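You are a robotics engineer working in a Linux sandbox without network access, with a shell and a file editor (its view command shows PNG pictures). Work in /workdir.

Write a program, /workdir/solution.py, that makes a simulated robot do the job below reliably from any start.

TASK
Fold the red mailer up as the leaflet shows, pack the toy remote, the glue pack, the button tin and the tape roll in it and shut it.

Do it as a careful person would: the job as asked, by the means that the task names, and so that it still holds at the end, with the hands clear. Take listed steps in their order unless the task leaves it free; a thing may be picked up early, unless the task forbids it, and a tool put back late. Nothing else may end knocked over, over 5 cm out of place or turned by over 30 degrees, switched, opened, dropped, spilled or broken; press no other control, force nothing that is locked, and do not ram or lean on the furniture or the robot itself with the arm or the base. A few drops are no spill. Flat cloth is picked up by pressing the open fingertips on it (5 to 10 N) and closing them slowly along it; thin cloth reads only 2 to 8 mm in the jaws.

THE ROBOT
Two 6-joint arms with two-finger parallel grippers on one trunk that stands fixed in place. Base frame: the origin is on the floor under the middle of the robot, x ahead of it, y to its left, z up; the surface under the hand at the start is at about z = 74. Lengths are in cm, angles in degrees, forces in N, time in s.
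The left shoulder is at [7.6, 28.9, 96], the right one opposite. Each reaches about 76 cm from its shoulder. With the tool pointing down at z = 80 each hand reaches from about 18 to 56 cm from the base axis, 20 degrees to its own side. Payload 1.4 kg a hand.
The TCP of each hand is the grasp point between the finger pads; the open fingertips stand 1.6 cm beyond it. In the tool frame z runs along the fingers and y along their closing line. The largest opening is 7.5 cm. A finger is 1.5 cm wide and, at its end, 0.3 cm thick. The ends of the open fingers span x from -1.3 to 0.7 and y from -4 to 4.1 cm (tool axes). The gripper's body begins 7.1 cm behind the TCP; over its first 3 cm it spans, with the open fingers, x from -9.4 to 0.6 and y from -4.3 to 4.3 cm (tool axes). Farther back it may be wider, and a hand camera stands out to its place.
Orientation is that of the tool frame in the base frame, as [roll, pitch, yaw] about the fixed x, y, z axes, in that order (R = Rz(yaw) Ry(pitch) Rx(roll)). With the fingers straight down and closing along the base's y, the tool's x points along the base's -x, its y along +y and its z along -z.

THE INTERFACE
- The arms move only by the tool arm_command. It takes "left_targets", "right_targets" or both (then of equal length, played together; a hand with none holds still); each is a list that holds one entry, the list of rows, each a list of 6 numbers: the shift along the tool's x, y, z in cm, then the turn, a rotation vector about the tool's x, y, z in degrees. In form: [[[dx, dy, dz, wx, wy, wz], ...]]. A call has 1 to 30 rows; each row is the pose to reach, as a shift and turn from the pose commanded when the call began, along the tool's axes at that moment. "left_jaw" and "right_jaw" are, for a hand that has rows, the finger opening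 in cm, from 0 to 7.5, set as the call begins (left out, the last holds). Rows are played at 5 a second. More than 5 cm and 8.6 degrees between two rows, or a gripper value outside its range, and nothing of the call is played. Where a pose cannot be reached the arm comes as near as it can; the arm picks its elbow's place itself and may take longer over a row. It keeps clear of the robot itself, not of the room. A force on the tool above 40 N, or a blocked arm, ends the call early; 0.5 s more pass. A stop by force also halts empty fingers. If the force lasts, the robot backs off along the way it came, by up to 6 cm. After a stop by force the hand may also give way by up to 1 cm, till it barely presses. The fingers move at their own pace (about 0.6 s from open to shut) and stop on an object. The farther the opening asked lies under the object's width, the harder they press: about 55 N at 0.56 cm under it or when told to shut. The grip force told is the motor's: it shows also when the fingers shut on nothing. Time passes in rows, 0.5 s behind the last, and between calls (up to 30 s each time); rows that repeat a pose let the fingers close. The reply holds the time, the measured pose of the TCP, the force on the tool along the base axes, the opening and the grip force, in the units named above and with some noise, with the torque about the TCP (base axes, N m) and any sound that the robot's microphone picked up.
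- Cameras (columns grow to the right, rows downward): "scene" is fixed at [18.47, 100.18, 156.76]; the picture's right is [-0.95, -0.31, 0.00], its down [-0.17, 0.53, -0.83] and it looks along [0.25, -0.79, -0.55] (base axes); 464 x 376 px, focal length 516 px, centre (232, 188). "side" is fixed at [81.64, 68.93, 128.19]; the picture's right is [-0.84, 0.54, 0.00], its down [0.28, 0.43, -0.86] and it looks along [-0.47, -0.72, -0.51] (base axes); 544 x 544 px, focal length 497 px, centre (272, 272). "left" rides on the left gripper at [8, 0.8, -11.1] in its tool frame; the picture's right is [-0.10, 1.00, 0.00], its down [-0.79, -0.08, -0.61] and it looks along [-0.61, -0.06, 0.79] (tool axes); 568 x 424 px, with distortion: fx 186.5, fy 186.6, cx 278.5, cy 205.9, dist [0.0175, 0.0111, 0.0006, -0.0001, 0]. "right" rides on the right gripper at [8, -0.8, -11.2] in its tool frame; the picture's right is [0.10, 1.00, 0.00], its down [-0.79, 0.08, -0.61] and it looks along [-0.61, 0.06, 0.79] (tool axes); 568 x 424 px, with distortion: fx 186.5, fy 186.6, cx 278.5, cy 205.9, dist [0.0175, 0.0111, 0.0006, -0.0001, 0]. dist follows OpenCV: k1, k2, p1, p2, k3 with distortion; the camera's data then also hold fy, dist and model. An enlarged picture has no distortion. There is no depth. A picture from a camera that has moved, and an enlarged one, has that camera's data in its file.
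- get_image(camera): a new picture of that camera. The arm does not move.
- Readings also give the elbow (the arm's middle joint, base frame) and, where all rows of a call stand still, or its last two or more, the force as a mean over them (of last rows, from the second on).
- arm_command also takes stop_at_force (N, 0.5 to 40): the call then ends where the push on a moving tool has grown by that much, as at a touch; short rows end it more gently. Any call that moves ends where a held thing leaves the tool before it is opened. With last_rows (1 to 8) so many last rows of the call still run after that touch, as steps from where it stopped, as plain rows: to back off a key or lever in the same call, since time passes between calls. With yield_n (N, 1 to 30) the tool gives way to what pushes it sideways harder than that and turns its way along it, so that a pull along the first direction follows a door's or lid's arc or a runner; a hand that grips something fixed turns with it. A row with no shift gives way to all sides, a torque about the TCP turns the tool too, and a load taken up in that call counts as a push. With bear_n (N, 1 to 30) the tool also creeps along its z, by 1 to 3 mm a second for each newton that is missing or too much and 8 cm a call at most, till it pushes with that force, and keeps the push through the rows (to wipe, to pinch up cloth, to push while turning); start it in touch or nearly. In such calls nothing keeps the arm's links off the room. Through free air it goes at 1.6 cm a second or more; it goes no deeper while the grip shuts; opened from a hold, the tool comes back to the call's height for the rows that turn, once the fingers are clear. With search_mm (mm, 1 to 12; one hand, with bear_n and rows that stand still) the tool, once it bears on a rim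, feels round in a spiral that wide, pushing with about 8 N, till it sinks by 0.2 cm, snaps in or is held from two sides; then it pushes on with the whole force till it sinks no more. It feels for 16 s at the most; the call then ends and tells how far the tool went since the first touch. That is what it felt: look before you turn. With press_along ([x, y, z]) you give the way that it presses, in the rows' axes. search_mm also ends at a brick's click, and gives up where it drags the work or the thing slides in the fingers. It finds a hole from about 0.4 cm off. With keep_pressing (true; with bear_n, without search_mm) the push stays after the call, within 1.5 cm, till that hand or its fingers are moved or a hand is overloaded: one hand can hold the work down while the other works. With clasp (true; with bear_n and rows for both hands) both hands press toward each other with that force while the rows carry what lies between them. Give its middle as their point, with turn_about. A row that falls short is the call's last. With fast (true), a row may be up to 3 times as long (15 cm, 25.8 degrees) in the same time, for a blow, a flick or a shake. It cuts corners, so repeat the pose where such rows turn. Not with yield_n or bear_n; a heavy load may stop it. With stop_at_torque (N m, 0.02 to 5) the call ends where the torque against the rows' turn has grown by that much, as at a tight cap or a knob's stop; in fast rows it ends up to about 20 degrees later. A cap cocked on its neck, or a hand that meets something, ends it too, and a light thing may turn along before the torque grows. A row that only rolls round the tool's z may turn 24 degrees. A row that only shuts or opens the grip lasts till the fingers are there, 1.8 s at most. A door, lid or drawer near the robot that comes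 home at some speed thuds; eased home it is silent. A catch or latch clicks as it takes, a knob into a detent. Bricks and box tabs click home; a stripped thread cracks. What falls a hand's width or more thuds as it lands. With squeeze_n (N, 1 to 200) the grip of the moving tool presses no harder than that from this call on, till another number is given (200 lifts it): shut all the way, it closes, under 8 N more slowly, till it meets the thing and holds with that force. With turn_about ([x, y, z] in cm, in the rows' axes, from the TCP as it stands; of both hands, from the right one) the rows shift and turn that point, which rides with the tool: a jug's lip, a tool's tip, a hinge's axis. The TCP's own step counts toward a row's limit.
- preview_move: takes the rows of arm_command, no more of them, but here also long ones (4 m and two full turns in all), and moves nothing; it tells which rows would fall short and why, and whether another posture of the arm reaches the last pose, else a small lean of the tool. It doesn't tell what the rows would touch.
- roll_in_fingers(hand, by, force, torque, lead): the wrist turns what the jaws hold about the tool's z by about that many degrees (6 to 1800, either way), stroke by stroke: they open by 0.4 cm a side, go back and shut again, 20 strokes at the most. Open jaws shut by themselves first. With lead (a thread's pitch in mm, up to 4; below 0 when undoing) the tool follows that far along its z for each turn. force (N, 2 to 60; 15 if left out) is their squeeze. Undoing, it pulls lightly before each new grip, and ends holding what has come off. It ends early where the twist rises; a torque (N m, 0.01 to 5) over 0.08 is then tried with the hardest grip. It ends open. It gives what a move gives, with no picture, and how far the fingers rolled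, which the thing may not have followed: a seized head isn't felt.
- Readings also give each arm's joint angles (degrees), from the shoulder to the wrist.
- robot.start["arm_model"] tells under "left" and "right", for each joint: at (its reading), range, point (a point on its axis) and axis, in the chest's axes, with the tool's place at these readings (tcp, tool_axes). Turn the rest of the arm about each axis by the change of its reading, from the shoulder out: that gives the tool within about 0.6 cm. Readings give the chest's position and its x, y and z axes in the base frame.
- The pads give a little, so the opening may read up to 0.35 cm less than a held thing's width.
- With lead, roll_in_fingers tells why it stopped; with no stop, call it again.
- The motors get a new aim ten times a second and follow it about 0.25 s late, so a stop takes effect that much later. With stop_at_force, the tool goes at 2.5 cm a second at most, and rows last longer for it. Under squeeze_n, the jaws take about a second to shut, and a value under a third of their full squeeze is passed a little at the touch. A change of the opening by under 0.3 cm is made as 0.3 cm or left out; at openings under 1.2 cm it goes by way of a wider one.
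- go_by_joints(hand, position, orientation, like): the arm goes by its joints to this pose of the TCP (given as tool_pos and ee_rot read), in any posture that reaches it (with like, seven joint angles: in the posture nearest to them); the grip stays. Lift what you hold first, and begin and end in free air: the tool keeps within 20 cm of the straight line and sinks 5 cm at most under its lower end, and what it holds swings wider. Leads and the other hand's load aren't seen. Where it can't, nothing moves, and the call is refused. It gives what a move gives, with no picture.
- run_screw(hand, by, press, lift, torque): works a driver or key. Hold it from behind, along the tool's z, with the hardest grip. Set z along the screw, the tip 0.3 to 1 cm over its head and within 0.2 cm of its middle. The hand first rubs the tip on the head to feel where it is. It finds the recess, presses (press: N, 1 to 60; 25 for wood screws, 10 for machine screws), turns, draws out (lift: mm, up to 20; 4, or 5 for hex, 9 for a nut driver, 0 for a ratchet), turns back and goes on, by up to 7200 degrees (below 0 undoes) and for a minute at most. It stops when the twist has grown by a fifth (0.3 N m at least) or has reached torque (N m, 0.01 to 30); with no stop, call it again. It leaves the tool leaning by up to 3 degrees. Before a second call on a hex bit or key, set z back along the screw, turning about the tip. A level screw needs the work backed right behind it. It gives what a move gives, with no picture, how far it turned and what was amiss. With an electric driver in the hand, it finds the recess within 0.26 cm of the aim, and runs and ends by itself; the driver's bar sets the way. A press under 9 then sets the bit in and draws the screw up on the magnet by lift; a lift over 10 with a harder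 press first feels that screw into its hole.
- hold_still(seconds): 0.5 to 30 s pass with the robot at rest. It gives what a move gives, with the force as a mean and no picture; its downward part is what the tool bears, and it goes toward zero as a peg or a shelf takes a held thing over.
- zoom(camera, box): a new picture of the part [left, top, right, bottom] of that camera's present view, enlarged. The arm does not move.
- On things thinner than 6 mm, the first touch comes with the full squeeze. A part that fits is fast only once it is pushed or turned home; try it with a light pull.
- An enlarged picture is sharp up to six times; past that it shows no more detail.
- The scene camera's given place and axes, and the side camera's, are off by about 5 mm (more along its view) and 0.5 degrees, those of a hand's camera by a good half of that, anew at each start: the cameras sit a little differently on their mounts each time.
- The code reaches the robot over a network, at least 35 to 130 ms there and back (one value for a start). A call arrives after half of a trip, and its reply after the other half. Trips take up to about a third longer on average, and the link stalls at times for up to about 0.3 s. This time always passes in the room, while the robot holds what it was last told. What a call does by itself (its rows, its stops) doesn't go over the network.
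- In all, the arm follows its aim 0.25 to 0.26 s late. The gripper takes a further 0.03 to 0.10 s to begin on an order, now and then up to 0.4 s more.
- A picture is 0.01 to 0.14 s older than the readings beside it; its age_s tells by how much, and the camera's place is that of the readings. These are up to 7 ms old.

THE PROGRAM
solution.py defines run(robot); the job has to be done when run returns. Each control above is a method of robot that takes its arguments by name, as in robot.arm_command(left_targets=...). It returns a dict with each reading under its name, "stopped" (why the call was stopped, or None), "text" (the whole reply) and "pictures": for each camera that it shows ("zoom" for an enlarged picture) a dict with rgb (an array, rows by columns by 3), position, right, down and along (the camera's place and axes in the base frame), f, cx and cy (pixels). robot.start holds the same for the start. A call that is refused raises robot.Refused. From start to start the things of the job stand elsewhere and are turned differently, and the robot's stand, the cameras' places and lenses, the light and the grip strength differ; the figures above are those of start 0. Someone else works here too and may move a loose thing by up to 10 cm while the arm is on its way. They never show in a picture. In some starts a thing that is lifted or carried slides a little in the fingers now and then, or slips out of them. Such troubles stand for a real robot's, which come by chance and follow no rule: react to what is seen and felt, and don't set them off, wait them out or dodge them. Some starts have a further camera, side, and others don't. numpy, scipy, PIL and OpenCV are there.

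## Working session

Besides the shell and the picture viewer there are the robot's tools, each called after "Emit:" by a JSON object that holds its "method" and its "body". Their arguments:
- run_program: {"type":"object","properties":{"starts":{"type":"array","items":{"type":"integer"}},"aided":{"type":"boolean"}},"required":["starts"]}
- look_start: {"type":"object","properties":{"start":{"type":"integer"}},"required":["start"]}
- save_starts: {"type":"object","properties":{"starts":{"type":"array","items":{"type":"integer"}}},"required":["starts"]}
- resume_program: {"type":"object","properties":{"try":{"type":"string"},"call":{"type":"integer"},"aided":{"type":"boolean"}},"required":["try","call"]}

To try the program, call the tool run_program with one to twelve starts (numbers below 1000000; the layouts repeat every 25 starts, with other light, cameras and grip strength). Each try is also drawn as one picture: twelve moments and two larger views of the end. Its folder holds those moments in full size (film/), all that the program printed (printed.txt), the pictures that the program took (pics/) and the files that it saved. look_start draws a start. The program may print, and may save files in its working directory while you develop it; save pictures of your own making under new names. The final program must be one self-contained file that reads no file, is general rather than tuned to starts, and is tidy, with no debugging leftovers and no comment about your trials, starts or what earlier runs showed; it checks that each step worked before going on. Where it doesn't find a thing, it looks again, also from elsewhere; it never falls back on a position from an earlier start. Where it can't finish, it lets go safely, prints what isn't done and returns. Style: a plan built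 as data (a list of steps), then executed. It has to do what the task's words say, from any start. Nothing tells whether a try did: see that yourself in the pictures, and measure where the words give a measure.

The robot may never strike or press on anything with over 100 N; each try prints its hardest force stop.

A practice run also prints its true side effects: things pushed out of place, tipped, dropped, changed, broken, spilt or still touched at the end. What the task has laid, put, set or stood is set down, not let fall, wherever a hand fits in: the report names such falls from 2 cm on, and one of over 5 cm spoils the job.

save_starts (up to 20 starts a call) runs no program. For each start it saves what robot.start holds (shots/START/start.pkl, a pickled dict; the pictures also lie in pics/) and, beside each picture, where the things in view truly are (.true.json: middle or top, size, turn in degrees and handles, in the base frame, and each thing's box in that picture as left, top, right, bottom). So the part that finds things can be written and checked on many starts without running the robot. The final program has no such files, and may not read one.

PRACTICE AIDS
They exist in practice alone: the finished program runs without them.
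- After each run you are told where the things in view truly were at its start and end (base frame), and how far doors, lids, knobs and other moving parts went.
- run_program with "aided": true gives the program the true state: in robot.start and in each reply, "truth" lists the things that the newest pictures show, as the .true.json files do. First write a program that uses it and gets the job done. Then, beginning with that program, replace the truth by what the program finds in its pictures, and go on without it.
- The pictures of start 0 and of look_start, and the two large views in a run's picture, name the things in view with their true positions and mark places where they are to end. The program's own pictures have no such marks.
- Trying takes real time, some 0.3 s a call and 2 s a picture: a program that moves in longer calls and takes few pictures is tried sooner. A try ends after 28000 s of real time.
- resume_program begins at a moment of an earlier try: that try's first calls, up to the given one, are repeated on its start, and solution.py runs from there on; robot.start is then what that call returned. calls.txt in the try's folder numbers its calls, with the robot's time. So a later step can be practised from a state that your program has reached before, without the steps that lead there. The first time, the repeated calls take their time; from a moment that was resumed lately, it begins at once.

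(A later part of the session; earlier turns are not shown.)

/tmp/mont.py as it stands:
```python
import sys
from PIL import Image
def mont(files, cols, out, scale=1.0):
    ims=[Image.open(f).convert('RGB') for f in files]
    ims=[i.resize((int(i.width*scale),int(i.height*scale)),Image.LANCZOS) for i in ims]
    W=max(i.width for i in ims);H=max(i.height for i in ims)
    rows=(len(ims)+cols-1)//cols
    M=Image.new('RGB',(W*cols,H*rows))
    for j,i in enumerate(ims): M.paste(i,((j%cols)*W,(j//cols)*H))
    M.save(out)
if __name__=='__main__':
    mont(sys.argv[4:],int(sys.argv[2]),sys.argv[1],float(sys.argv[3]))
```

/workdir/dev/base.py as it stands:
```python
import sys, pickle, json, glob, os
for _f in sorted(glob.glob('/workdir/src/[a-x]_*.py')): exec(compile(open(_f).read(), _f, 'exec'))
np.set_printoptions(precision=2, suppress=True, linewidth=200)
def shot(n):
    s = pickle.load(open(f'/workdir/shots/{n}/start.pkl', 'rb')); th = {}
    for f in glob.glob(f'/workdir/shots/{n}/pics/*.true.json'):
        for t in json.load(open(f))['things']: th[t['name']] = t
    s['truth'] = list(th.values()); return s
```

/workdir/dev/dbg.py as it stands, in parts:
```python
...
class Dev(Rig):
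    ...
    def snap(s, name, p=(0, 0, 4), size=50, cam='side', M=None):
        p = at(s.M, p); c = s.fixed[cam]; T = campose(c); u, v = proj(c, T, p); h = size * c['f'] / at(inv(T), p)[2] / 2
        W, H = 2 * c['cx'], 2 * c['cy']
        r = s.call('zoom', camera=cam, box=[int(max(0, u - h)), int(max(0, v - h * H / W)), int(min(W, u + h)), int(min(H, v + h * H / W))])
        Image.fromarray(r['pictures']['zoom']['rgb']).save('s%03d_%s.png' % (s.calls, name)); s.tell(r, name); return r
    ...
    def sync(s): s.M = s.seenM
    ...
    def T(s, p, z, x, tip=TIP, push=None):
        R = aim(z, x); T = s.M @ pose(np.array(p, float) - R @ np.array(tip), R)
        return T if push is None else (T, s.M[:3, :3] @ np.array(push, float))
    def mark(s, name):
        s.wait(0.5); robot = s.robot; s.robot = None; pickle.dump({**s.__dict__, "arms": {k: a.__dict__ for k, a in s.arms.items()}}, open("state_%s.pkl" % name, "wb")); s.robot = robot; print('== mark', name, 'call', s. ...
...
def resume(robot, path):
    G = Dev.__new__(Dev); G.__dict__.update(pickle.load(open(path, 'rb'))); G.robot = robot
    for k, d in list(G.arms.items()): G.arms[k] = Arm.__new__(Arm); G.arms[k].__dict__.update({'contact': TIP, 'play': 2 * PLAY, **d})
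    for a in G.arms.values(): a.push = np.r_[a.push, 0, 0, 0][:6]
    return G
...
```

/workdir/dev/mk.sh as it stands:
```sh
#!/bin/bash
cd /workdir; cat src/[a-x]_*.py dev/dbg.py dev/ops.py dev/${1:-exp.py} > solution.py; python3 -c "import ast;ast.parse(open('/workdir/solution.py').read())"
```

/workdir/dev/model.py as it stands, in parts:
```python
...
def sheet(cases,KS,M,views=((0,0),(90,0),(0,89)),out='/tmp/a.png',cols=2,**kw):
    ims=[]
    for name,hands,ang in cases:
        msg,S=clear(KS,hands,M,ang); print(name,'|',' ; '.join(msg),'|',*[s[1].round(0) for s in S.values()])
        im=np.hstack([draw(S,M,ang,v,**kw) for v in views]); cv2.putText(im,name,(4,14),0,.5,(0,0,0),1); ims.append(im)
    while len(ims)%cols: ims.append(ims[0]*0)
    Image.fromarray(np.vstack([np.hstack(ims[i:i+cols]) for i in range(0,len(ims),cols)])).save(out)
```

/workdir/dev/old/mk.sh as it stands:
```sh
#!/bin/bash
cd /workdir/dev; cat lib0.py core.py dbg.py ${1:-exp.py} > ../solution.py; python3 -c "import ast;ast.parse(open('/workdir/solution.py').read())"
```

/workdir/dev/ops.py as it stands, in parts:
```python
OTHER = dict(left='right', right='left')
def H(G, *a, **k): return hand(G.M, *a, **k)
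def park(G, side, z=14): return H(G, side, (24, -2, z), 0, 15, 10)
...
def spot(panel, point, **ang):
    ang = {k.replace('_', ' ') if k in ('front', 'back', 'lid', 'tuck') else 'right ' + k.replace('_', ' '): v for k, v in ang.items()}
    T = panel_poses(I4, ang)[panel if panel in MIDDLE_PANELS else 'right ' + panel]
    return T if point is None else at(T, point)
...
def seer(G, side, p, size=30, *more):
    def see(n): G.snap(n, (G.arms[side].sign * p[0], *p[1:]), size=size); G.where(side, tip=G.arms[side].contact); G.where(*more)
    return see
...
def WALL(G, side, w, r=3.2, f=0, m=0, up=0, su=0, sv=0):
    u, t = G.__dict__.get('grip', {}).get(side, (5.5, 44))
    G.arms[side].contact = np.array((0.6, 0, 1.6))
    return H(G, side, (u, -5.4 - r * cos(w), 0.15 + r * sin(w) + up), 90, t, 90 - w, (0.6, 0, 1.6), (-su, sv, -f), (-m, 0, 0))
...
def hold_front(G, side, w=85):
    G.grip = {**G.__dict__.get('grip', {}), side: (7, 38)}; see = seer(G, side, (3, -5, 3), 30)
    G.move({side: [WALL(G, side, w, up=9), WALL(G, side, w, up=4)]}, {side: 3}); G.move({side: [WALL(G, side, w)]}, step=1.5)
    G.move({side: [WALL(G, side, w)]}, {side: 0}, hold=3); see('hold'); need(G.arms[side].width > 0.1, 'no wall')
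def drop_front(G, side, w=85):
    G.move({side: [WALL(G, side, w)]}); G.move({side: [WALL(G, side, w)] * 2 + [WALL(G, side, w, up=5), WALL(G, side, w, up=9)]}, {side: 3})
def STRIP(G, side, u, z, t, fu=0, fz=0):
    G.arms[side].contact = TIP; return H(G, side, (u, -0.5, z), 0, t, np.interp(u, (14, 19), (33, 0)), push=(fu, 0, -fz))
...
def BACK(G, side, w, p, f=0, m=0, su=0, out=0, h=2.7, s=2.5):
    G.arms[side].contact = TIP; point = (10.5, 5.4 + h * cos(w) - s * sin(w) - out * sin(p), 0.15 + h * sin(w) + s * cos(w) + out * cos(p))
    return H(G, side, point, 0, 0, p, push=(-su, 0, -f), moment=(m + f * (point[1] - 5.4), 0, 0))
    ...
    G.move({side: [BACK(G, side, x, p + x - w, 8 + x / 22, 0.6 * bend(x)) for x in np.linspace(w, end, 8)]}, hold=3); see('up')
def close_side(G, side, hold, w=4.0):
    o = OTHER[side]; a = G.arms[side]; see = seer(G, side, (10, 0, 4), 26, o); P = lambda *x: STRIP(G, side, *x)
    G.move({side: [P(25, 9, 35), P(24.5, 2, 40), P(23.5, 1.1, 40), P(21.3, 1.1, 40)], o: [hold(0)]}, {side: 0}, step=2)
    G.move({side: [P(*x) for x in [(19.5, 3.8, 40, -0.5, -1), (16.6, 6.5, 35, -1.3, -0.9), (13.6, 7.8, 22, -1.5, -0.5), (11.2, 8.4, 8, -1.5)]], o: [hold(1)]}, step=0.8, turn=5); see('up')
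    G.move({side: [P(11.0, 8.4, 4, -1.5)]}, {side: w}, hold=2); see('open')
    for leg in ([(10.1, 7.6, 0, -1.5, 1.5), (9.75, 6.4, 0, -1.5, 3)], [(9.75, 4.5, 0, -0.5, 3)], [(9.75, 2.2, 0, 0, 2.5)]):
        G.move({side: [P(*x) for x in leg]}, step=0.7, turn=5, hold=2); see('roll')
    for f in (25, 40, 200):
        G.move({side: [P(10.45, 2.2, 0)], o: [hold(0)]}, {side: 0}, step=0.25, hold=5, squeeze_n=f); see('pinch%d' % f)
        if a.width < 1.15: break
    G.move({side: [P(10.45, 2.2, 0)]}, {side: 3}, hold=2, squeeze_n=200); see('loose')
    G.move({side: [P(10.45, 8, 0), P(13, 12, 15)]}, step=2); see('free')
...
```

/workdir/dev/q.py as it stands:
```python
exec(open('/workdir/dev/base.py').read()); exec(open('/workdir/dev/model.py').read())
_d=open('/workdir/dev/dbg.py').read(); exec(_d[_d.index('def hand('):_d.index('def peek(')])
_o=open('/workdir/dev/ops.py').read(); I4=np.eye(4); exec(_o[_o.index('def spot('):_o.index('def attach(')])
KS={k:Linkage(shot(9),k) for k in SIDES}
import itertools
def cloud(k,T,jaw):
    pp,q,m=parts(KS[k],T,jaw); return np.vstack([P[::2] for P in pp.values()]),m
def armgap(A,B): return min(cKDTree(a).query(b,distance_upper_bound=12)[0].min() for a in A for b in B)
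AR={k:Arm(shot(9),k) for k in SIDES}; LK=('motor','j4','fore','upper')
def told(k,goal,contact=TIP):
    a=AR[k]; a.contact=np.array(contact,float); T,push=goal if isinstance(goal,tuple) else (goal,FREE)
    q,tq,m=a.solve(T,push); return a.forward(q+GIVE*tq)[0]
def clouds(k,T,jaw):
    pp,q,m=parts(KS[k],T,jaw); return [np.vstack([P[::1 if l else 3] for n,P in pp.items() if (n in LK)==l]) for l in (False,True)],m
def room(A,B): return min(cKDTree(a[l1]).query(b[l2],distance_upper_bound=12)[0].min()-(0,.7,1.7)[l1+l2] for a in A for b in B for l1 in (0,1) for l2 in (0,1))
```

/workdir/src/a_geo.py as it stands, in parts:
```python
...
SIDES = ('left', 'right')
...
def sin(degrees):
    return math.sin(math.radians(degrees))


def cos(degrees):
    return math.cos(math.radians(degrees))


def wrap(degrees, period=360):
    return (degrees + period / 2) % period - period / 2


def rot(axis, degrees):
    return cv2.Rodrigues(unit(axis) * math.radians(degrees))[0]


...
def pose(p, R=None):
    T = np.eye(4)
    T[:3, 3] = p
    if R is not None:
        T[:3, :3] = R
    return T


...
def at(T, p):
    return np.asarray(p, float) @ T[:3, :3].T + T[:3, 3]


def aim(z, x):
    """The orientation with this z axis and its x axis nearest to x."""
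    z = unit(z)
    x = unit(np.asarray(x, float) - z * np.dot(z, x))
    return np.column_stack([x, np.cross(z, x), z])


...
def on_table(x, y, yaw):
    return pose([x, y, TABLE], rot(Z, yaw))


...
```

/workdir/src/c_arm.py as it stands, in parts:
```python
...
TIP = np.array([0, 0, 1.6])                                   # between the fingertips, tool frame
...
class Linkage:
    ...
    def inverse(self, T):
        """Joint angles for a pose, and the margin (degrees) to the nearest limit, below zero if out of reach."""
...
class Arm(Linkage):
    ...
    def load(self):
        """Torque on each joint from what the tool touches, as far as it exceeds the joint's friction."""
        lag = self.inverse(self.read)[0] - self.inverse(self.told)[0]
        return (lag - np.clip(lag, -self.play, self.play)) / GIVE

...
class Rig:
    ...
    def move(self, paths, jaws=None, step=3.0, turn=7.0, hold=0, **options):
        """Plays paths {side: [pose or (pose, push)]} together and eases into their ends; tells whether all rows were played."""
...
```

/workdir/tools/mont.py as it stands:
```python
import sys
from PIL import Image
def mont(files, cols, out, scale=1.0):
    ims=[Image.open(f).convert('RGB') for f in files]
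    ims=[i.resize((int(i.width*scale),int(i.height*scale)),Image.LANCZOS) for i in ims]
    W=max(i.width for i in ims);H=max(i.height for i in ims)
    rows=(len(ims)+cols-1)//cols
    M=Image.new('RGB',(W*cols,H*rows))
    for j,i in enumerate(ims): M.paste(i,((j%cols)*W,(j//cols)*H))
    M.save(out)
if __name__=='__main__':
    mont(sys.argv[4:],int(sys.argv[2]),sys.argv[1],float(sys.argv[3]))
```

View /tmp/m.png

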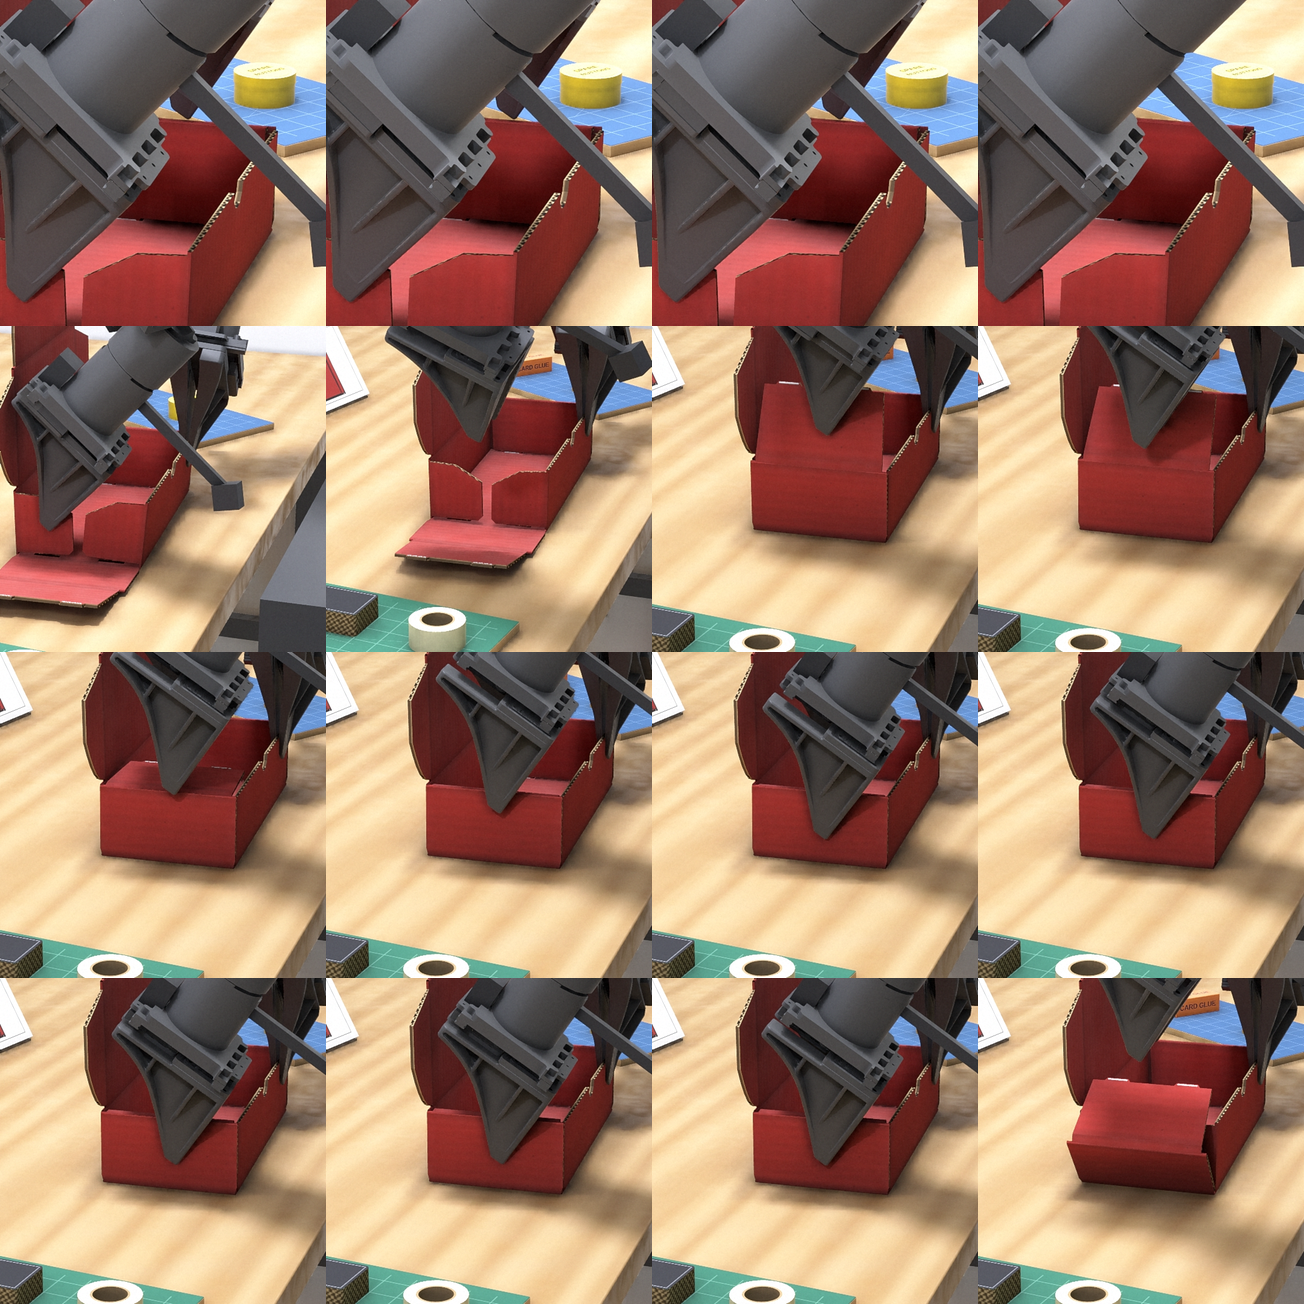

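```bash
cd /workdir; python3 - <<'E'
s=open('dev/ops.py').read()
i=s.index('def close_side')
s=s[:i]+'''def close_side(G, side, hold, w=4.0, low=1.0):
    o = OTHER[side]; a = G.arms[side]; see = seer(G, side, (10, 0, 4), 26); P = lambda *x: STRIP(G, side, *x)
    G.move({side: [P(25, 9, 35), P(24.5, 2, 40), P(23.5, 1.1, 40), P(21.3, 1.1, 40)], o: [hold(0)]}, {side: 0}, step=2)
    G.move({side: [P(*x) for x in [(19.5, 3.8, 40, -0.5, -1), (16.6, 6.5, 35, -1.3, -0.9), (13.6, 7.8, 22, -1.5, -0.5), (11.2, 8.4, 8, -1.5)]], o: [hold(1)]}, step=0.8, turn=5)
    G.move({side: [P(11.0, 8.4, 4, -1.5)]}, {side: w}, hold=2)
    G.move({side: [P(*x) for x in [(10.1, 7.6, 0, -1.5, 1.5), (9.75, 6.4, 0, -1.5, 3), (9.75, 4.5, 0, 0.5, 3), (9.75, 2.2, 0, 1.5, 2.5), (9.75, low, 0, 2, 1.5)]]}, step=0.7, turn=5, hold=2); see('roll')
    for f in (10, 25, 200):
        G.move({side: [P(10.45, low, 0)], o: [hold(0)]}, {side: 0}, step=0.25, hold=5, squeeze_n=f); see('pinch%d' % f)
        if a.width < 1.15: break
    G.move({side: [P(10.45, low, 0)]}, {side: 3}, hold=2, squeeze_n=200); see('loose')
    G.move({side: [P(10.45, 8, 0)]}, step=2)
def seat(G, side):
    see = seer(G, side, (10, 0, 4), 18); P = lambda *x: STRIP(G, side, *x)
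    G.move({side: [P(10.35, 8.5, 0)]}, {side: 0}, hold=2)
    G.move({side: [P(10.35, 6.2, 0), P(10.35, 6.15, 0, 0, 7)]}, step=0.7, hold=3); see('seat')
    G.move({side: [P(10.35, 6.2, 0), P(10.35, 9, 0)]}, step=1); see('seated')
'''
open('dev/ops.py','w').write(s)
E
cat > dev/exp.py <<'E'
def run(robot):
    G = resume(robot, '/workdir/runs/055_start9/state_right.pkl'); G.M = G.seenM
    seat(G, 'right')
    hold_front(G, 'right', 84)
    G.move({'right': [WALL(G, 'right', 89, f=12, m=8)], 'left': [BACK(G, 'left', 88, 43)]})
    G.move({'left': [BACK(G, 'left', 88, 43)] * 2 + [BACK(G, 'left', 88, 43, out=6), H(G, 'left', (19, -2, 12), 0, 20, 25)]}, {'left': 3}); G.snap('rel', (-8, 0, 3), 30); G.sync(); G.mark('rel')
    close_side(G, 'left', lambda s: WALL(G, 'right', 89, f=12, m=8, su=s)); seat(G, 'left')
    drop_front(G, 'right', 89); G.move({k: park(G, k) for k in SIDES}); G.snap('tray', (0, 0, 6), 36); G.snap('tray', (0, 0, 6), 36, 'scene'); G.mark('tray')
E
bash dev/mk.sh; GAP=3 python3 dev/dry.py 9 | grep -E "IK|ARMS|Error|BODY|TABLE|mark"
```

```text
== mark rel call 180
== mark tray call 201
```

Emit:
{"method": "resume_program", "body": {"try": "055_start9", "call": 167, "aided": true}}

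```text
start 9: the program ran to its end; ended at 340 s after 36 calls; force stops 0; side effects: none; picture: runs/057_start9/film.png
truly, at the start (base frame, cm): red mailer middle [42.2, 4.6, 74.1], turned -92.0 degrees; toy remote middle [46.3, 36.3, 75.7], turned -5.0 degrees; red mailer inside top [42.6, 4.6, 74.3], turned -92.0 degrees; glue pack middle [49.2, -38.2, 75.8], turned -130.0 degrees; button tin middle [39.8, -32.4, 75.8], turned -122.0 degrees; tape roll middle [33.4, 37.8, 75.7], turned 83.0 degrees; red mailer right front ear middle [33.6, -8.0, 74.1], turned to -0.0 degrees (shut 90.0, open 0.0); red mailer right wall top middle [41.7, -12.4, 74.1], turned to 0.0 degrees (shut 90.0, open 0.0); red mailer right outer wall middle [41.8, -9.2, 74.1], turned to -0.0 degrees (shut 90.0, open 0.0); red mailer right inner wall middle [41.5, -15.6, 74.1], turned to 0.0 degrees (shut 90.0, open 0.0); red mailer left front ear middle [34.5, 17.7, 74.1], turned to -0.0 degrees (shut 90.0, open 0.0); red mailer front wall middle [34.0, 4.9, 74.1], turned to -0.0 degrees (shut 90.0, open 0.0); red mailer right back ear middle [50.0, -8.6, 74.1], turned to 0.0 degrees (shut 90.0, open 0.0); red mailer left outer wall middle [42.7, 18.3, 74.1], turned to -0.0 degrees (shut 90.0, open 0.0); red mailer left wall top middle [42.8, 21.6, 74.1], turned to 0.0 degrees (shut 90.0, open 0.0); red mailer left inner wall middle [42.9, 24.7, 74.1], turned to 0.0 degrees (shut 90.0, open 0.0)
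truly, at the end (base frame, cm): red mailer middle [38.4, 1.9, 74.1], turned -85.0 degrees; toy remote middle [46.3, 36.3, 75.7], turned -5.0 degrees; red mailer inside top [38.8, 2.0, 74.3], turned -85.0 degrees; glue pack middle [49.2, -38.2, 75.8], turned -130.0 degrees; button tin middle [39.8, -32.4, 75.8], turned -122.0 degrees; tape roll middle [33.4, 37.8, 75.7], turned 83.0 degrees; red mailer left lid wing middle [42.8, 14.2, 85.3], turned to 1.3 degrees (shut 90.0, open 0.0); red mailer right lid wing middle [44.9, -9.4, 85.3], turned to 0.1 degrees (shut 90.0, open 0.0); red mailer left wall top middle [37.5, 12.4, 80.0], turned to 81.7 degrees (shut 90.0, open 0.0); red mailer right wall top middle [39.3, -8.5, 80.0], turned to 80.7 degrees (shut 90.0, open 0.0); red mailer left outer wall middle [37.5, 12.7, 77.1], turned to 89.6 degrees (shut 90.0, open 0.0); red mailer right outer wall middle [39.4, -8.9, 77.1], turned to 89.6 degrees (shut 90.0, open 0.0); red mailer left front ear middle [34.5, 12.1, 76.9], turned to 89.5 degrees (shut 90.0, open 0.0); red mailer left inner wall middle [37.5, 12.0, 77.2], turned to 97.5 degrees (shut 90.0, open 0.0); red mailer right inner wall middle [39.3, -8.2, 77.2], turned to 98.5 degrees (shut 90.0, open 0.0); red mailer left back ear middle [40.5, 12.7, 76.9], turned to 89.5 degrees (shut 90.0, open 0.0)
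truly, parts that move: red mailer right front ear turns from 90 (shut) to 0 (open) degrees: -0 at the start, -0 to 89.5 on the way, 89.5 at the end; red mailer right wall top turns from 90 (shut) to 0 (open) degrees: 0 at the start, 0 to 80.7 on the way, 80.7 at the end; red mailer right outer wall turns from 90 (shut) to 0 (open) degrees: -0 at the start, -0 to 89.6 on the way, 89.6 at the end; red mailer right inner wall turns from 90 (shut) to 0 (open) degrees: 0 at the start, 0 to 102.2 on the way, 98.5 at the end; red mailer left front ear turns from 90 (shut) to 0 (open) degrees: -0 at the start, -0 to 90 on the way, 89.5 at the end; red mailer front wall turns from 90 (shut) to 0 (open) degrees: -0 at the start, -0 to 89.7 on the way, 89.7 at the end; red mailer right back ear turns from 90 (shut) to 0 (open) degrees: 0 at the start, 0 to 89.5 on the way, 89.5 at the end; red mailer left outer wall turns from 90 (shut) to 0 (open) degrees: -0 at the start, -0 to 90.4 on the way, 89.6 at the end
E=90 RO=90 RT=81 RI=98 (38.4, 1.9, 74.1, -87.0, 0)
   r tip [10.26 -0.41  6.38] goal [10.35 -0.5   6.15] P [-0.2  0.5 -7.7] w 0.0 lag [ 0.4  2.8  2.   3.5 -0.9  0.6] F [ 0.9  0.4 10. ]
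  [172 seated] LFE=86 LBE=92 LO=3 LT=6 LW=1 RFE=90 RO=90 RT=81 RI=98 (38.4, 1.9, 74.2, -87.0, 0)
   r tip [10.22 -0.27  9.21] goal [10.35 -0.5   9.  ] P [-0.   0.  -0.2] w 0.0 lag [ 0.3 -1.2 -0.7  0.9  0.6  0.3] F [-0.7  1.6 -3.2]
  [176 hold] front=85 LFE=86 LBE=91 LO=3 LT=6 LW=1 RFE=89 RO=90 RT=81 RI=98 (38.5, 1.9, 74.2, -87.0, 0)
   r tip [ 6.96 -5.85  3.3 ] goal [ 7.   -5.73  3.33] P [0.1 0.2 0. ] w 0.25 lag [ 0.1  0.3  0.2  0.7 -0.2 -0.7] F [-0.2 -0.7  0.7]
  [179 rel] front=89 back=88 LI=1 LW=1 RFE=90 RBE=90 RO=90 RT=81 RI=98 (38.4, 1.9, 74.2, -86.0, 0)
== mark rel call 180
  [185 roll] front=90 LFE=90 LBE=90 LO=90 LT=99 LI=60 RFE=90 RO=90 RT=81 RI=98 (38.3, 1.8, 74.1, -86.0, 0)
   l tip [-10.    -0.44   0.87] goal [-9.75 -0.5   1.  ] P [-2.1 -1.4  0.8] w 4.0 lag [-0.   1.3  0.9  2.2  1.7 -0.1] F [0.1 0.2 4.8]
  [187 pinch10] front=90 LFE=89 LBE=89 LO=89 LT=96 LI=65 RFE=90 RO=90 RT=81 RI=98 (38.3, 1.8, 74.2, -86.0, 0)
   l tip [-9.77 -0.35  1.05] goal [-10.45  -0.5    1.  ] P [-1.4 -1.2  2.7] w 2.56 lag [-0.5 -1.3  0.5  0.5  0.3 -0.8] F [ 4.4  1.7 -0.1]
  [189 pinch25] front=90 LFE=90 LBE=90 LO=90 LT=73 LI=107 RFE=90 RO=90 RT=81 RI=98 (38.3, 1.8, 74.2, -86.0, 0)
   l tip [-10.58  -0.38   1.16] goal [-10.45  -0.5    1.  ] P [ 0.2 -0.3  0.4] w 0.9 lag [-0.3 -0.9 -0.   0.8  0.6 -0.3] F [ 0.9 -0.2  0.1]
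  [191 loose] front=90 LFE=90 LBE=90 LO=90 LT=78 LI=101 RFE=90 RO=90 RT=81 RI=98 (38.3, 1.8, 74.2, -86.0, 0)
   l tip [-10.69  -0.59   0.9 ] goal [-10.45  -0.5    1.  ] P [ 0.2 -0.5  1.3] w 2.99 lag [ 0.   0.9 -0.5  0.6 -0.1  0.9] F [-1.8 -2.5  1.6]
  !! call 194 heard: click, click
  [195 seat] LFE=90 LBE=90 LO=90 LT=82 LI=98 LW=1 RFE=90 RO=90 RT=81 RI=98 (38.3, 1.8, 74.1, -86.0, 0)
   l tip [-10.28  -0.59   6.29] goal [-10.35  -0.5    6.15] P [-0.   0.2 -7.1] w 0.0 lag [ 0.2  2.8  1.6  3.2 -1.4  0.6] F [-0.9 -0.2  9.9]
  [197 seated] front=90 LFE=90 LO=90 LT=82 LI=98 LW=1 RFE=90 RO=90 RT=81 RI=98 (38.3, 1.8, 74.1, -86.0, 0)
   l tip [-10.33  -0.49   9.11] goal [-10.35  -0.5    9.  ] P [ 0.   0.1 -0.1] w 0.0 lag [-0.  -1.1 -1.   0.8  0.4  0.1] F [ 0.3  1.4 -2.6]
  [201 tray] LFE=90 LO=90 LT=82 LI=98 LW=1 RFE=90 RO=90 RT=81 RI=98 (38.4, 1.9, 74.1, -85.0, 0)
  [202 tray] LFE=90 LO=90 LT=82 LI=98 LW=1 RFE=90 RO=90 RT=81 RI=98 (38.4, 1.9, 74.1, -85.0, 0)
== mark tray call 203
```

```bash
cd /workdir/runs/057_start9;  python3 ../../tools/mont.py /tmp/m.png 2 1 s20*_tray.png; python3 - <<'E'
import pickle
s=pickle.load(open('/workdir/shots/9/start.pkl','rb'))
for k,c in s['pictures'].items(): print(k,c['position'],c['f'],c['rgb'].shape)
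E
ls /workdir/pics /workdir/start0 /workdir/start0/pics | head -30
```

```text
scene [ 90.94  38.8  166.35] 375.2 (376, 464, 3)
right [ 23.52 -11.7  106.25] 186.5 (424, 568, 3)
left [ 20.83  17.64 109.8 ] 186.5 (424, 568, 3)
side [  0.87 124.53 120.33] 747.3 (544, 544, 3)
/workdir/pics:

/workdir/start0:
pics

/workdir/start0/pics:
000_left.json
000_left.png
000_right.json
000_right.png
000_scene.json
000_scene.png
000_side.json
000_side.png
```

View /tmp/m.png

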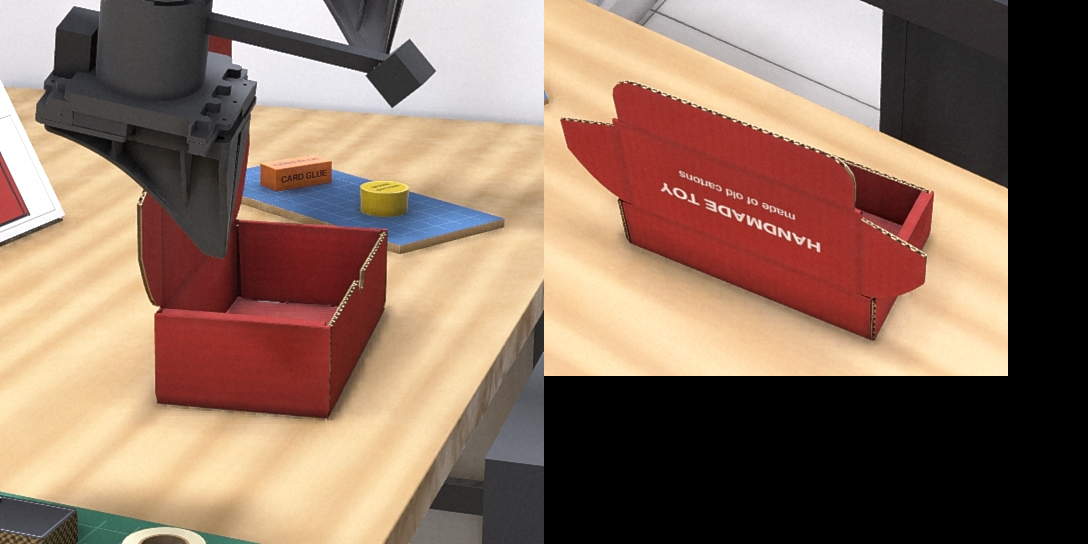

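```bash
cd /workdir; cat > /tmp/r.py <<'E'
exec(open('/workdir/dev/q.py').read())
import json
t=shot(9)['truth']
for x in t:
    if x['name'] in('toy remote','glue pack','button tin','tape roll','goods board'): print({k:v for k,v in x.items() if k!='box'})
def grip(c,az,lean,z=75.7):
    d=np.array([cos(az),sin(az),0]); zt=d*sin(lean)-Z*cos(lean); R=aim(zt,-d); return pose(np.array([c[0],c[1],z])-R@TIP,R)
for n in range(25):
    s=shot(n); T={x['name']:x for x in s['truth']}; out=[]
    for name,k in (('toy remote','left'),('tape roll','left'),('glue pack','right'),('button tin','right')):
        if name not in T: out.append(name+' ??'); continue
        x=T[name]; c=x['centre']; sy=30 if k=='left' else -30; rad=math.degrees(math.atan2(c[1]-sy,c[0]-6)); r=math.hypot(c[0]-6,c[1]-sy)
        def minlean(az): return next((l for l in range(0,70,2) if KS[k].inverse(grip(c,az,l))[1]>5 and KS[k].inverse(grip(c,az,l,79))[1]>2),99)
        if name in('tape roll','button tin'): out.append('%s (%3.0f,%3.0f) r%2.0f lean %2d'%(name[:4],c[0],c[1],r,minlean(rad)))
        else:
            az=rad+wrap(x['yaw']-rad,180); az2=rad+wrap(x['yaw']+90-rad,180)
            out.append('%s (%3.0f,%3.0f) r%2.0f off%4.0f lean %2d'%(name[:4],c[0],c[1],r,az-rad,minlean(az))+(' ends %2d'%minlean(az2) if k=='right' else ''))
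    print('%2d'%n,' | '.join(out))
E
python3 /tmp/r.py
```

```text
{'name': 'toy remote', 'centre': [46.3, 36.3, 75.7], 'size': [14.0, 4.0, 1.8], 'yaw': -5.0, 'tilt': 0, 'foot_top_z': [74.8, 76.6]}
{'name': 'glue pack', 'centre': [49.2, -38.2, 75.8], 'size': [5.8, 2.6, 2.0], 'yaw': -130.0, 'tilt': 0, 'foot_top_z': [74.8, 76.8]}
{'name': 'button tin', 'centre': [39.8, -32.4, 75.8], 'size': [3.9, 3.9, 2.0], 'yaw': -122.0, 'tilt': 0, 'foot_top_z': [74.8, 76.8]}
{'name': 'tape roll', 'centre': [33.4, 37.8, 75.7], 'size': [4.1, 4.1, 1.9], 'yaw': 83.0, 'tilt': 0, 'foot_top_z': [74.8, 76.7]}
 0 toy  ( 44, 25) r38 off  53 lean  0 | tape ( 53, 34) r47 lean  0 | glue ( 62,-43) r58 off -45 lean 26 ends 28 | butt ( 54,-50) r52 lean 10
 1 toy  ( 54, 32) r48 off -50 lean  0 | tape ( 62, 23) r57 lean 20 | glue ( 46,-55) r47 off  47 lean  0 ends  0 | butt ( 42,-45) r39 lean  0
 2 toy  ( 56, 33) r50 off -14 lean  6 | tape ( 44, 36) r38 lean  0 | glue ( 49,-39) r44 off -82 lean  0 ends  0 | butt ( 38,-40) r34 lean  0
 3 toy  ( 61, 41) r56 off  56 lean 26 | tape ( 56, 29) r50 lean  4 | glue ( 46,-35) r40 off  83 lean  0 ends  0 | butt ( 34,-34) r29 lean  0
 4 toy  ( 58, 34) r53 off  49 lean 12 | tape ( 66, 45) r62 lean 32 | glue ( 60,-39) r55 off  88 lean 99 ends 16 | butt ( 71,-40) r66 lean 40
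 5 toy  ( 58, 40) r53 off  -3 lean 12 | tape ( 45, 38) r40 lean  0 | glue ( 36,-40) r32 off  -9 lean  0 ends  0 | butt ( 40,-30) r34 lean  0
 6 toy  ( 48, 50) r47 off  13 lean  0 | tape ( 38, 42) r34 lean  0 | glue ( 60,-32) r54 off  72 lean 24 ends 14 | butt ( 49,-29) r43 lean  0
 7 toy  ( 60, 33) r54 off -13 lean 14 | tape ( 72, 31) r66 lean 42 | glue ( 56,-44) r52 off  80 lean 10 ends 10 | butt ( 67,-47) r63 lean 34
 8 toy  ( 56, 34) r50 off -29 lean  4 | tape ( 44, 40) r39 lean  0 | glue ( 54,-34) r48 off -49 lean  0 ends  0 | butt ( 46,-42) r42 lean  0
 9 toy  ( 46, 36) r41 off -14 lean  0 | tape ( 33, 38) r28 lean  0 | glue ( 49,-38) r44 off  61 lean  0 ends  0 | butt ( 40,-32) r34 lean  0
10 toy  ( 52, 42) r48 off -24 lean  0 | tape ( 39, 45) r37 lean  0 | glue ( 49,-29) r43 off -16 lean  0 ends  0 | butt ( 48,-40) r43 lean  0
11 toy  ( 62, 35) r57 off -82 lean 99 | tape ( 60, 48) r57 lean 20 | glue ( 63,-39) r58 off  85 lean 99 ends 22 | butt ( 52,-37) r47 lean  0
12 toy  ( 54, 32) r48 off  77 lean  0 | tape ( 52, 20) r47 lean  0 | glue ( 50,-47) r47 off -46 lean  0 ends  0 | butt ( 60,-41) r55 lean 16
13 toy  ( 37, 42) r34 off  77 lean  0 | tape ( 39, 30) r33 lean  0 | glue ( 54,-44) r50 off   6 lean  4 ends  0 | butt ( 54,-33) r48 lean  2
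14 toy  ( 54, 25) r48 off -80 lean  0 | tape ( 54, 38) r48 lean  2 | glue ( 53,-47) r50 off -37 lean  4 ends  2 | butt ( 61,-40) r56 lean 18
15 toy  ( 50, 32) r44 off  81 lean  0 | tape ( 51, 45) r48 lean  0 | glue ( 45,-38) r40 off -81 lean  0 ends  0 | butt ( 56,-37) r50 lean  6
16 toy  ( 47, 31) r41 off -52 lean  0 | tape ( 55, 20) r50 lean  4 | glue ( 36,-45) r33 off  55 lean  0 ends  0 | butt ( 42,-54) r44 lean  0
17 toy  ( 58, 39) r53 off  62 lean 12 | tape ( 62, 51) r60 lean 28 | glue ( 47,-29) r41 off -22 lean  0 ends  0 | butt ( 44,-40) r40 lean  0
18 toy  ( 59, 36) r53 off -15 lean 12 | tape ( 46, 38) r41 lean  0 | glue ( 48,-30) r42 off -28 lean  0 ends  0 | butt ( 44,-40) r39 lean  0
19 toy  ( 58, 27) r52 off  40 lean 10 | tape ( 69, 34) r63 lean 34 | glue ( 69,-42) r64 off -25 lean 40 ends 99 | butt ( 64,-52) r62 lean 32
20 toy  ( 56, 39) r50 off  -9 lean  6 | tape ( 43, 39) r38 lean  0 | glue ( 52,-45) r48 off  27 lean  0 ends  0 | butt ( 49,-34) r43 lean  0
21 toy  ( 46, 40) r42 off -69 lean  0 | tape ( 39, 51) r39 lean  0 | glue ( 59,-29) r53 off -51 lean 12 ends 12 | butt ( 51,-37) r46 lean  0
22 toy  ( 60, 33) r54 off  -7 lean 14 | tape ( 47, 34) r41 lean  0 | glue ( 71,-33) r65 off  72 lean 99 ends 40 | butt ( 60,-31) r54 lean 14
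23 toy  ( 52, 34) r47 off -17 lean  0 | tape ( 65, 31) r59 lean 26 | glue ( 57,-42) r52 off -73 lean  8 ends 10 | butt ( 46,-44) r42 lean  0
24 toy  ( 62, 22) r57 off -74 lean 99 | tape ( 61, 34) r55 lean 16 | glue ( 54,-43) r49 off -69 lean  0 ends  4 | butt ( 43,-46) r40 lean  0
```

```bash
cd /workdir; cat >> dev/ops.py <<'E'
# ---- packing, wings, tuck
def grip_pose(c, az, lean, roll=0, z=75.7):
    d = np.array([cos(az), sin(az), 0]); R = rot(d, roll) @ aim(d * sin(lean) - Z * cos(lean), -d); return pose(np.array([c[0], c[1], z]) - R @ TIP, R)
def WING(G, side, e, F=0, lid=0, r=3.4, h=4.1):
    G.arms[side].contact = TIP; P = spot('wing', None, back=90, lid=lid, wing=e)
    t, p = np.interp(e, (0, 70, 90, 130, 170), (35, 35, 30, 15, 5)), np.interp(e, (0, 20, 45, 90, 130, 170), (0, 5, 22, 52, 58, 62))
    return H(G, side, at(P, (9.65 + r, 11.2 + h, -0.45)), 0, t, p, push=F * P[:3, 2])
def TUCK(G, side, e, lid=0, F=0, m=0, out=0, r=2.4, u=2, t=0):
    G.arms[side].contact = TIP; P = spot('tuck', None, back=90, lid=lid, tuck=e)
    return H(G, side, at(P, (u, 21.67 + r + out, 0.15)), 90, t, lid + e, push=(0, F, 0), moment=(m, 0, 0))
E
cat > /tmp/r.py <<'E'
exec(open('/workdir/dev/q.py').read())
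class G: M=on_table(38.5,1.7,-90); arms=AR
exec(open('/workdir/dev/ops.py').read())
TR={'front':90,'back':90}
for s in SIDES: TR.update({s+' front ear':90,s+' back ear':90,s+' outer':90,s+' top':81,s+' inner':99})
cases=[('remote',{'left':(H(G,'left',(0,2.5,1.6),90,0,20),4.8)},TR),('remote t26',{'left':(H(G,'left',(0,2.5,1.6),90,26,20),4.8)},TR),
('tape',{'left':(H(G,'left',(5.9,-2.1,1.3),0,-8,21),4.7)},TR),('glue',{'right':(H(G,'right',(0,-2.1,1.3),0,0,21),6.4)},TR),('glue side',{'right':(H(G,'right',(0,-1.7,1.3),90,0,3),3.2)},TR)]
G.grip={'left':(7,38)}
for e,l in ((0,0),(45,12),(90,0),(130,-12),(170,-17)): cases.append(('wing%d'%e,{'right':(WING(G,'right',e,0,l)[0],0),'left':(WALL(G,'left',90)[0],0)},{**TR,'lid':l,'right wing':e}))
for e in (0,60,125): cases.append(('tuck%d'%e,{'right':(TUCK(G,'right',e)[0],0),'left':(WALL(G,'left',90)[0],0)},{**TR,'tuck':e,'right wing':90,'left wing':90}))
sheet(cases,KS,G.M,size=260,scale=5)
E
python3 /tmp/r.py
```

```text
remote | l.f+/back 0.2 ; l.f+/lid 0.5 ; l.f+/Rwing 0.7 ; l.f-/floor 0.4 ; l.f-/Rtop 0.8 ; l.f-/Rinner 0.7 | [ 49.  46.  92.  28. 105. -43.]
remote t26 | l.f+/back 0.1 ; l.f+/lid 0.1 ; l.f-/floor 0.1 ; l.body/lid 0.8 | [ 40.  34. 118.  -3.  82. -52.]
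tape | l.f+/front 0.4 ; l.f+/Ltop 0.9 ; l.f+/Linner 0.8 ; l.f-/floor 0.4 ; l.f-/front 0.4 ; l.f-/lid 0.7 | [ 42.  35. 110.  24. 110.  41.]
glue | r.f+/floor 0.8 ; r.f+/front 0.4 ; r.f+/lid 0.9 ; r.f-/floor 0.8 ; r.f-/front 0.4 ; r.f-/lid 0.9 | [ 49.  42.  96.  27. 106.  47.]
glue side | r.f+/floor 0.9 ; r.f+/front 0.2 ; r.motor/tuck 0.2 | [ 50.  55.  73.  50.  92. -40.]
wing0 | r.f+/Rwing 0.0 ; r.f-/Rwing 0.0 ; l.f+/front 0.0 ; l.f+/Lfront ear 0.9 ; l.f+/Ltop 0.5 ; l.f+/Linner 0.5 ; l.f-/front 0.0 ; l.f-/Lfront ear 0.9 ; l.f-/Ltop 0.5 ; l.f-/Linner 0.5 | [11. 41. 85. 46. 56. 13.] [ 27.  21. 132.   8.  57. -57.]
wing45 | r.f+/Rwing 0.0 ; r.f-/Rwing 0.0 ; l.f+/front 0.0 ; l.f+/Lfront ear 0.9 ; l.f+/Ltop 0.5 ; l.f+/Linner 0.5 ; l.f-/front 0.0 ; l.f-/Lfront ear 0.9 ; l.f-/Ltop 0.5 ; l.f-/Linner 0.5 ; l.motor/tuck 0.7 | [ 15.  20. 121.   9.  61.  15.] [ 27.  21. 132.   8.  57. -57.]
wing90 | r.f+/Rwing 0.2 ; r.f-/Rwing 0.4 ; l.f+/front 0.0 ; l.f+/Lfront ear 0.9 ; l.f+/Ltop 0.5 ; l.f+/Linner 0.5 ; l.f-/front 0.0 ; l.f-/Lfront ear 0.9 ; l.f-/Ltop 0.5 ; l.f-/Linner 0.5 | [ 27.  11. 148. -36.  82.  16.] [ 27.  21. 132.   8.  57. -57.]
wing130 | r.f+/Rwing 0.1 ; r.f-/Rwing 0.3 ; l.f+/front 0.0 ; l.f+/Lfront ear 0.9 ; l.f+/Ltop 0.5 ; l.f+/Linner 0.5 ; l.f-/front 0.0 ; l.f-/Lfront ear 0.9 ; l.f-/Ltop 0.5 ; l.f-/Linner 0.5 | [ 39.  14. 142. -33. 109.  21.] [ 27.  21. 132.   8.  57. -57.]
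wing170 | r.f+/lid 0.9 ; r.f+/Rwing 0.3 ; r.f-/lid 0.9 ; r.f-/Rwing 0.3 ; l.f+/front 0.0 ; l.f+/Lfront ear 0.9 ; l.f+/Ltop 0.5 ; l.f+/Linner 0.5 ; l.f-/front 0.0 ; l.f-/Lfront ear 0.9 ; l.f-/Ltop 0.5 ; l.f-/Linner 0.5 | [ 45.  22. 133. -31. 124.  23.] [ 27.  21. 132.   8.  57. -57.]
tuck0 | r LIMIT -19 [ 42.  61.  24.  96.  90. -48.] ; r.f-/tuck 0.4 ; l.f+/front 0.0 ; l.f+/Lfront ear 0.9 ; l.f+/Ltop 0.5 ; l.f+/Linner 0.5 ; l.f-/front 0.0 ; l.f-/Lfront ear 0.9 ; l.f-/Ltop 0.5 ; l.f-/Linner 0.5 ; ARMS 2.3 motor-f+ | [ 42.  61.  24.  96.  90. -48.] [ 27.  21. 132.   8.  57. -57.]
tuck60 | r.f+/tuck 0.0 ; r.f-/tuck 0.0 ; l.f+/front 0.0 ; l.f+/Lfront ear 0.9 ; l.f+/Ltop 0.5 ; l.f+/Linner 0.5 ; l.f-/front 0.0 ; l.f-/Lfront ear 0.9 ; l.f-/Ltop 0.5 ; l.f-/Linner 0.5 ; ARMS 0.1 wrist-f+ | [ 60.  26. 111.   3. 138. -50.] [ 27.  21. 132.   8.  57. -57.]
tuck125 | r LIMIT -52 [  58.   88.   89. -140.  134. -133.] ; r.f+/tuck 0.0 ; r.f-/tuck 0.0 ; r.wrist/table 0.5 ; r.wrist/front 0.2 ; r.cam/front 0.6 ; r.cam/Rfront ear 0.8 ; r.cam/Router 0.5 ; r.cam/Rtop 0.5 ; r.cam/Rinner 0.4 ; r.j4/table -4.5 ; r.fore/table -2.4 ; l.f+/front 0.0 ; l.f+/Lfront ear 0.9 ; l.f+/Ltop 0.5 ; l.f+/Linner 0.5 ; l.f-/front 0.0 ; l.f-/Lfront ear 0.9 ; l.f-/Ltop 0.5 ; l.f-/Linner 0.5 ; ARMS 0.1 f--wrist | [  58.   88.   89. -140.  134. -133.] [ 27.  21. 132.   8.  57. -57.]
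```

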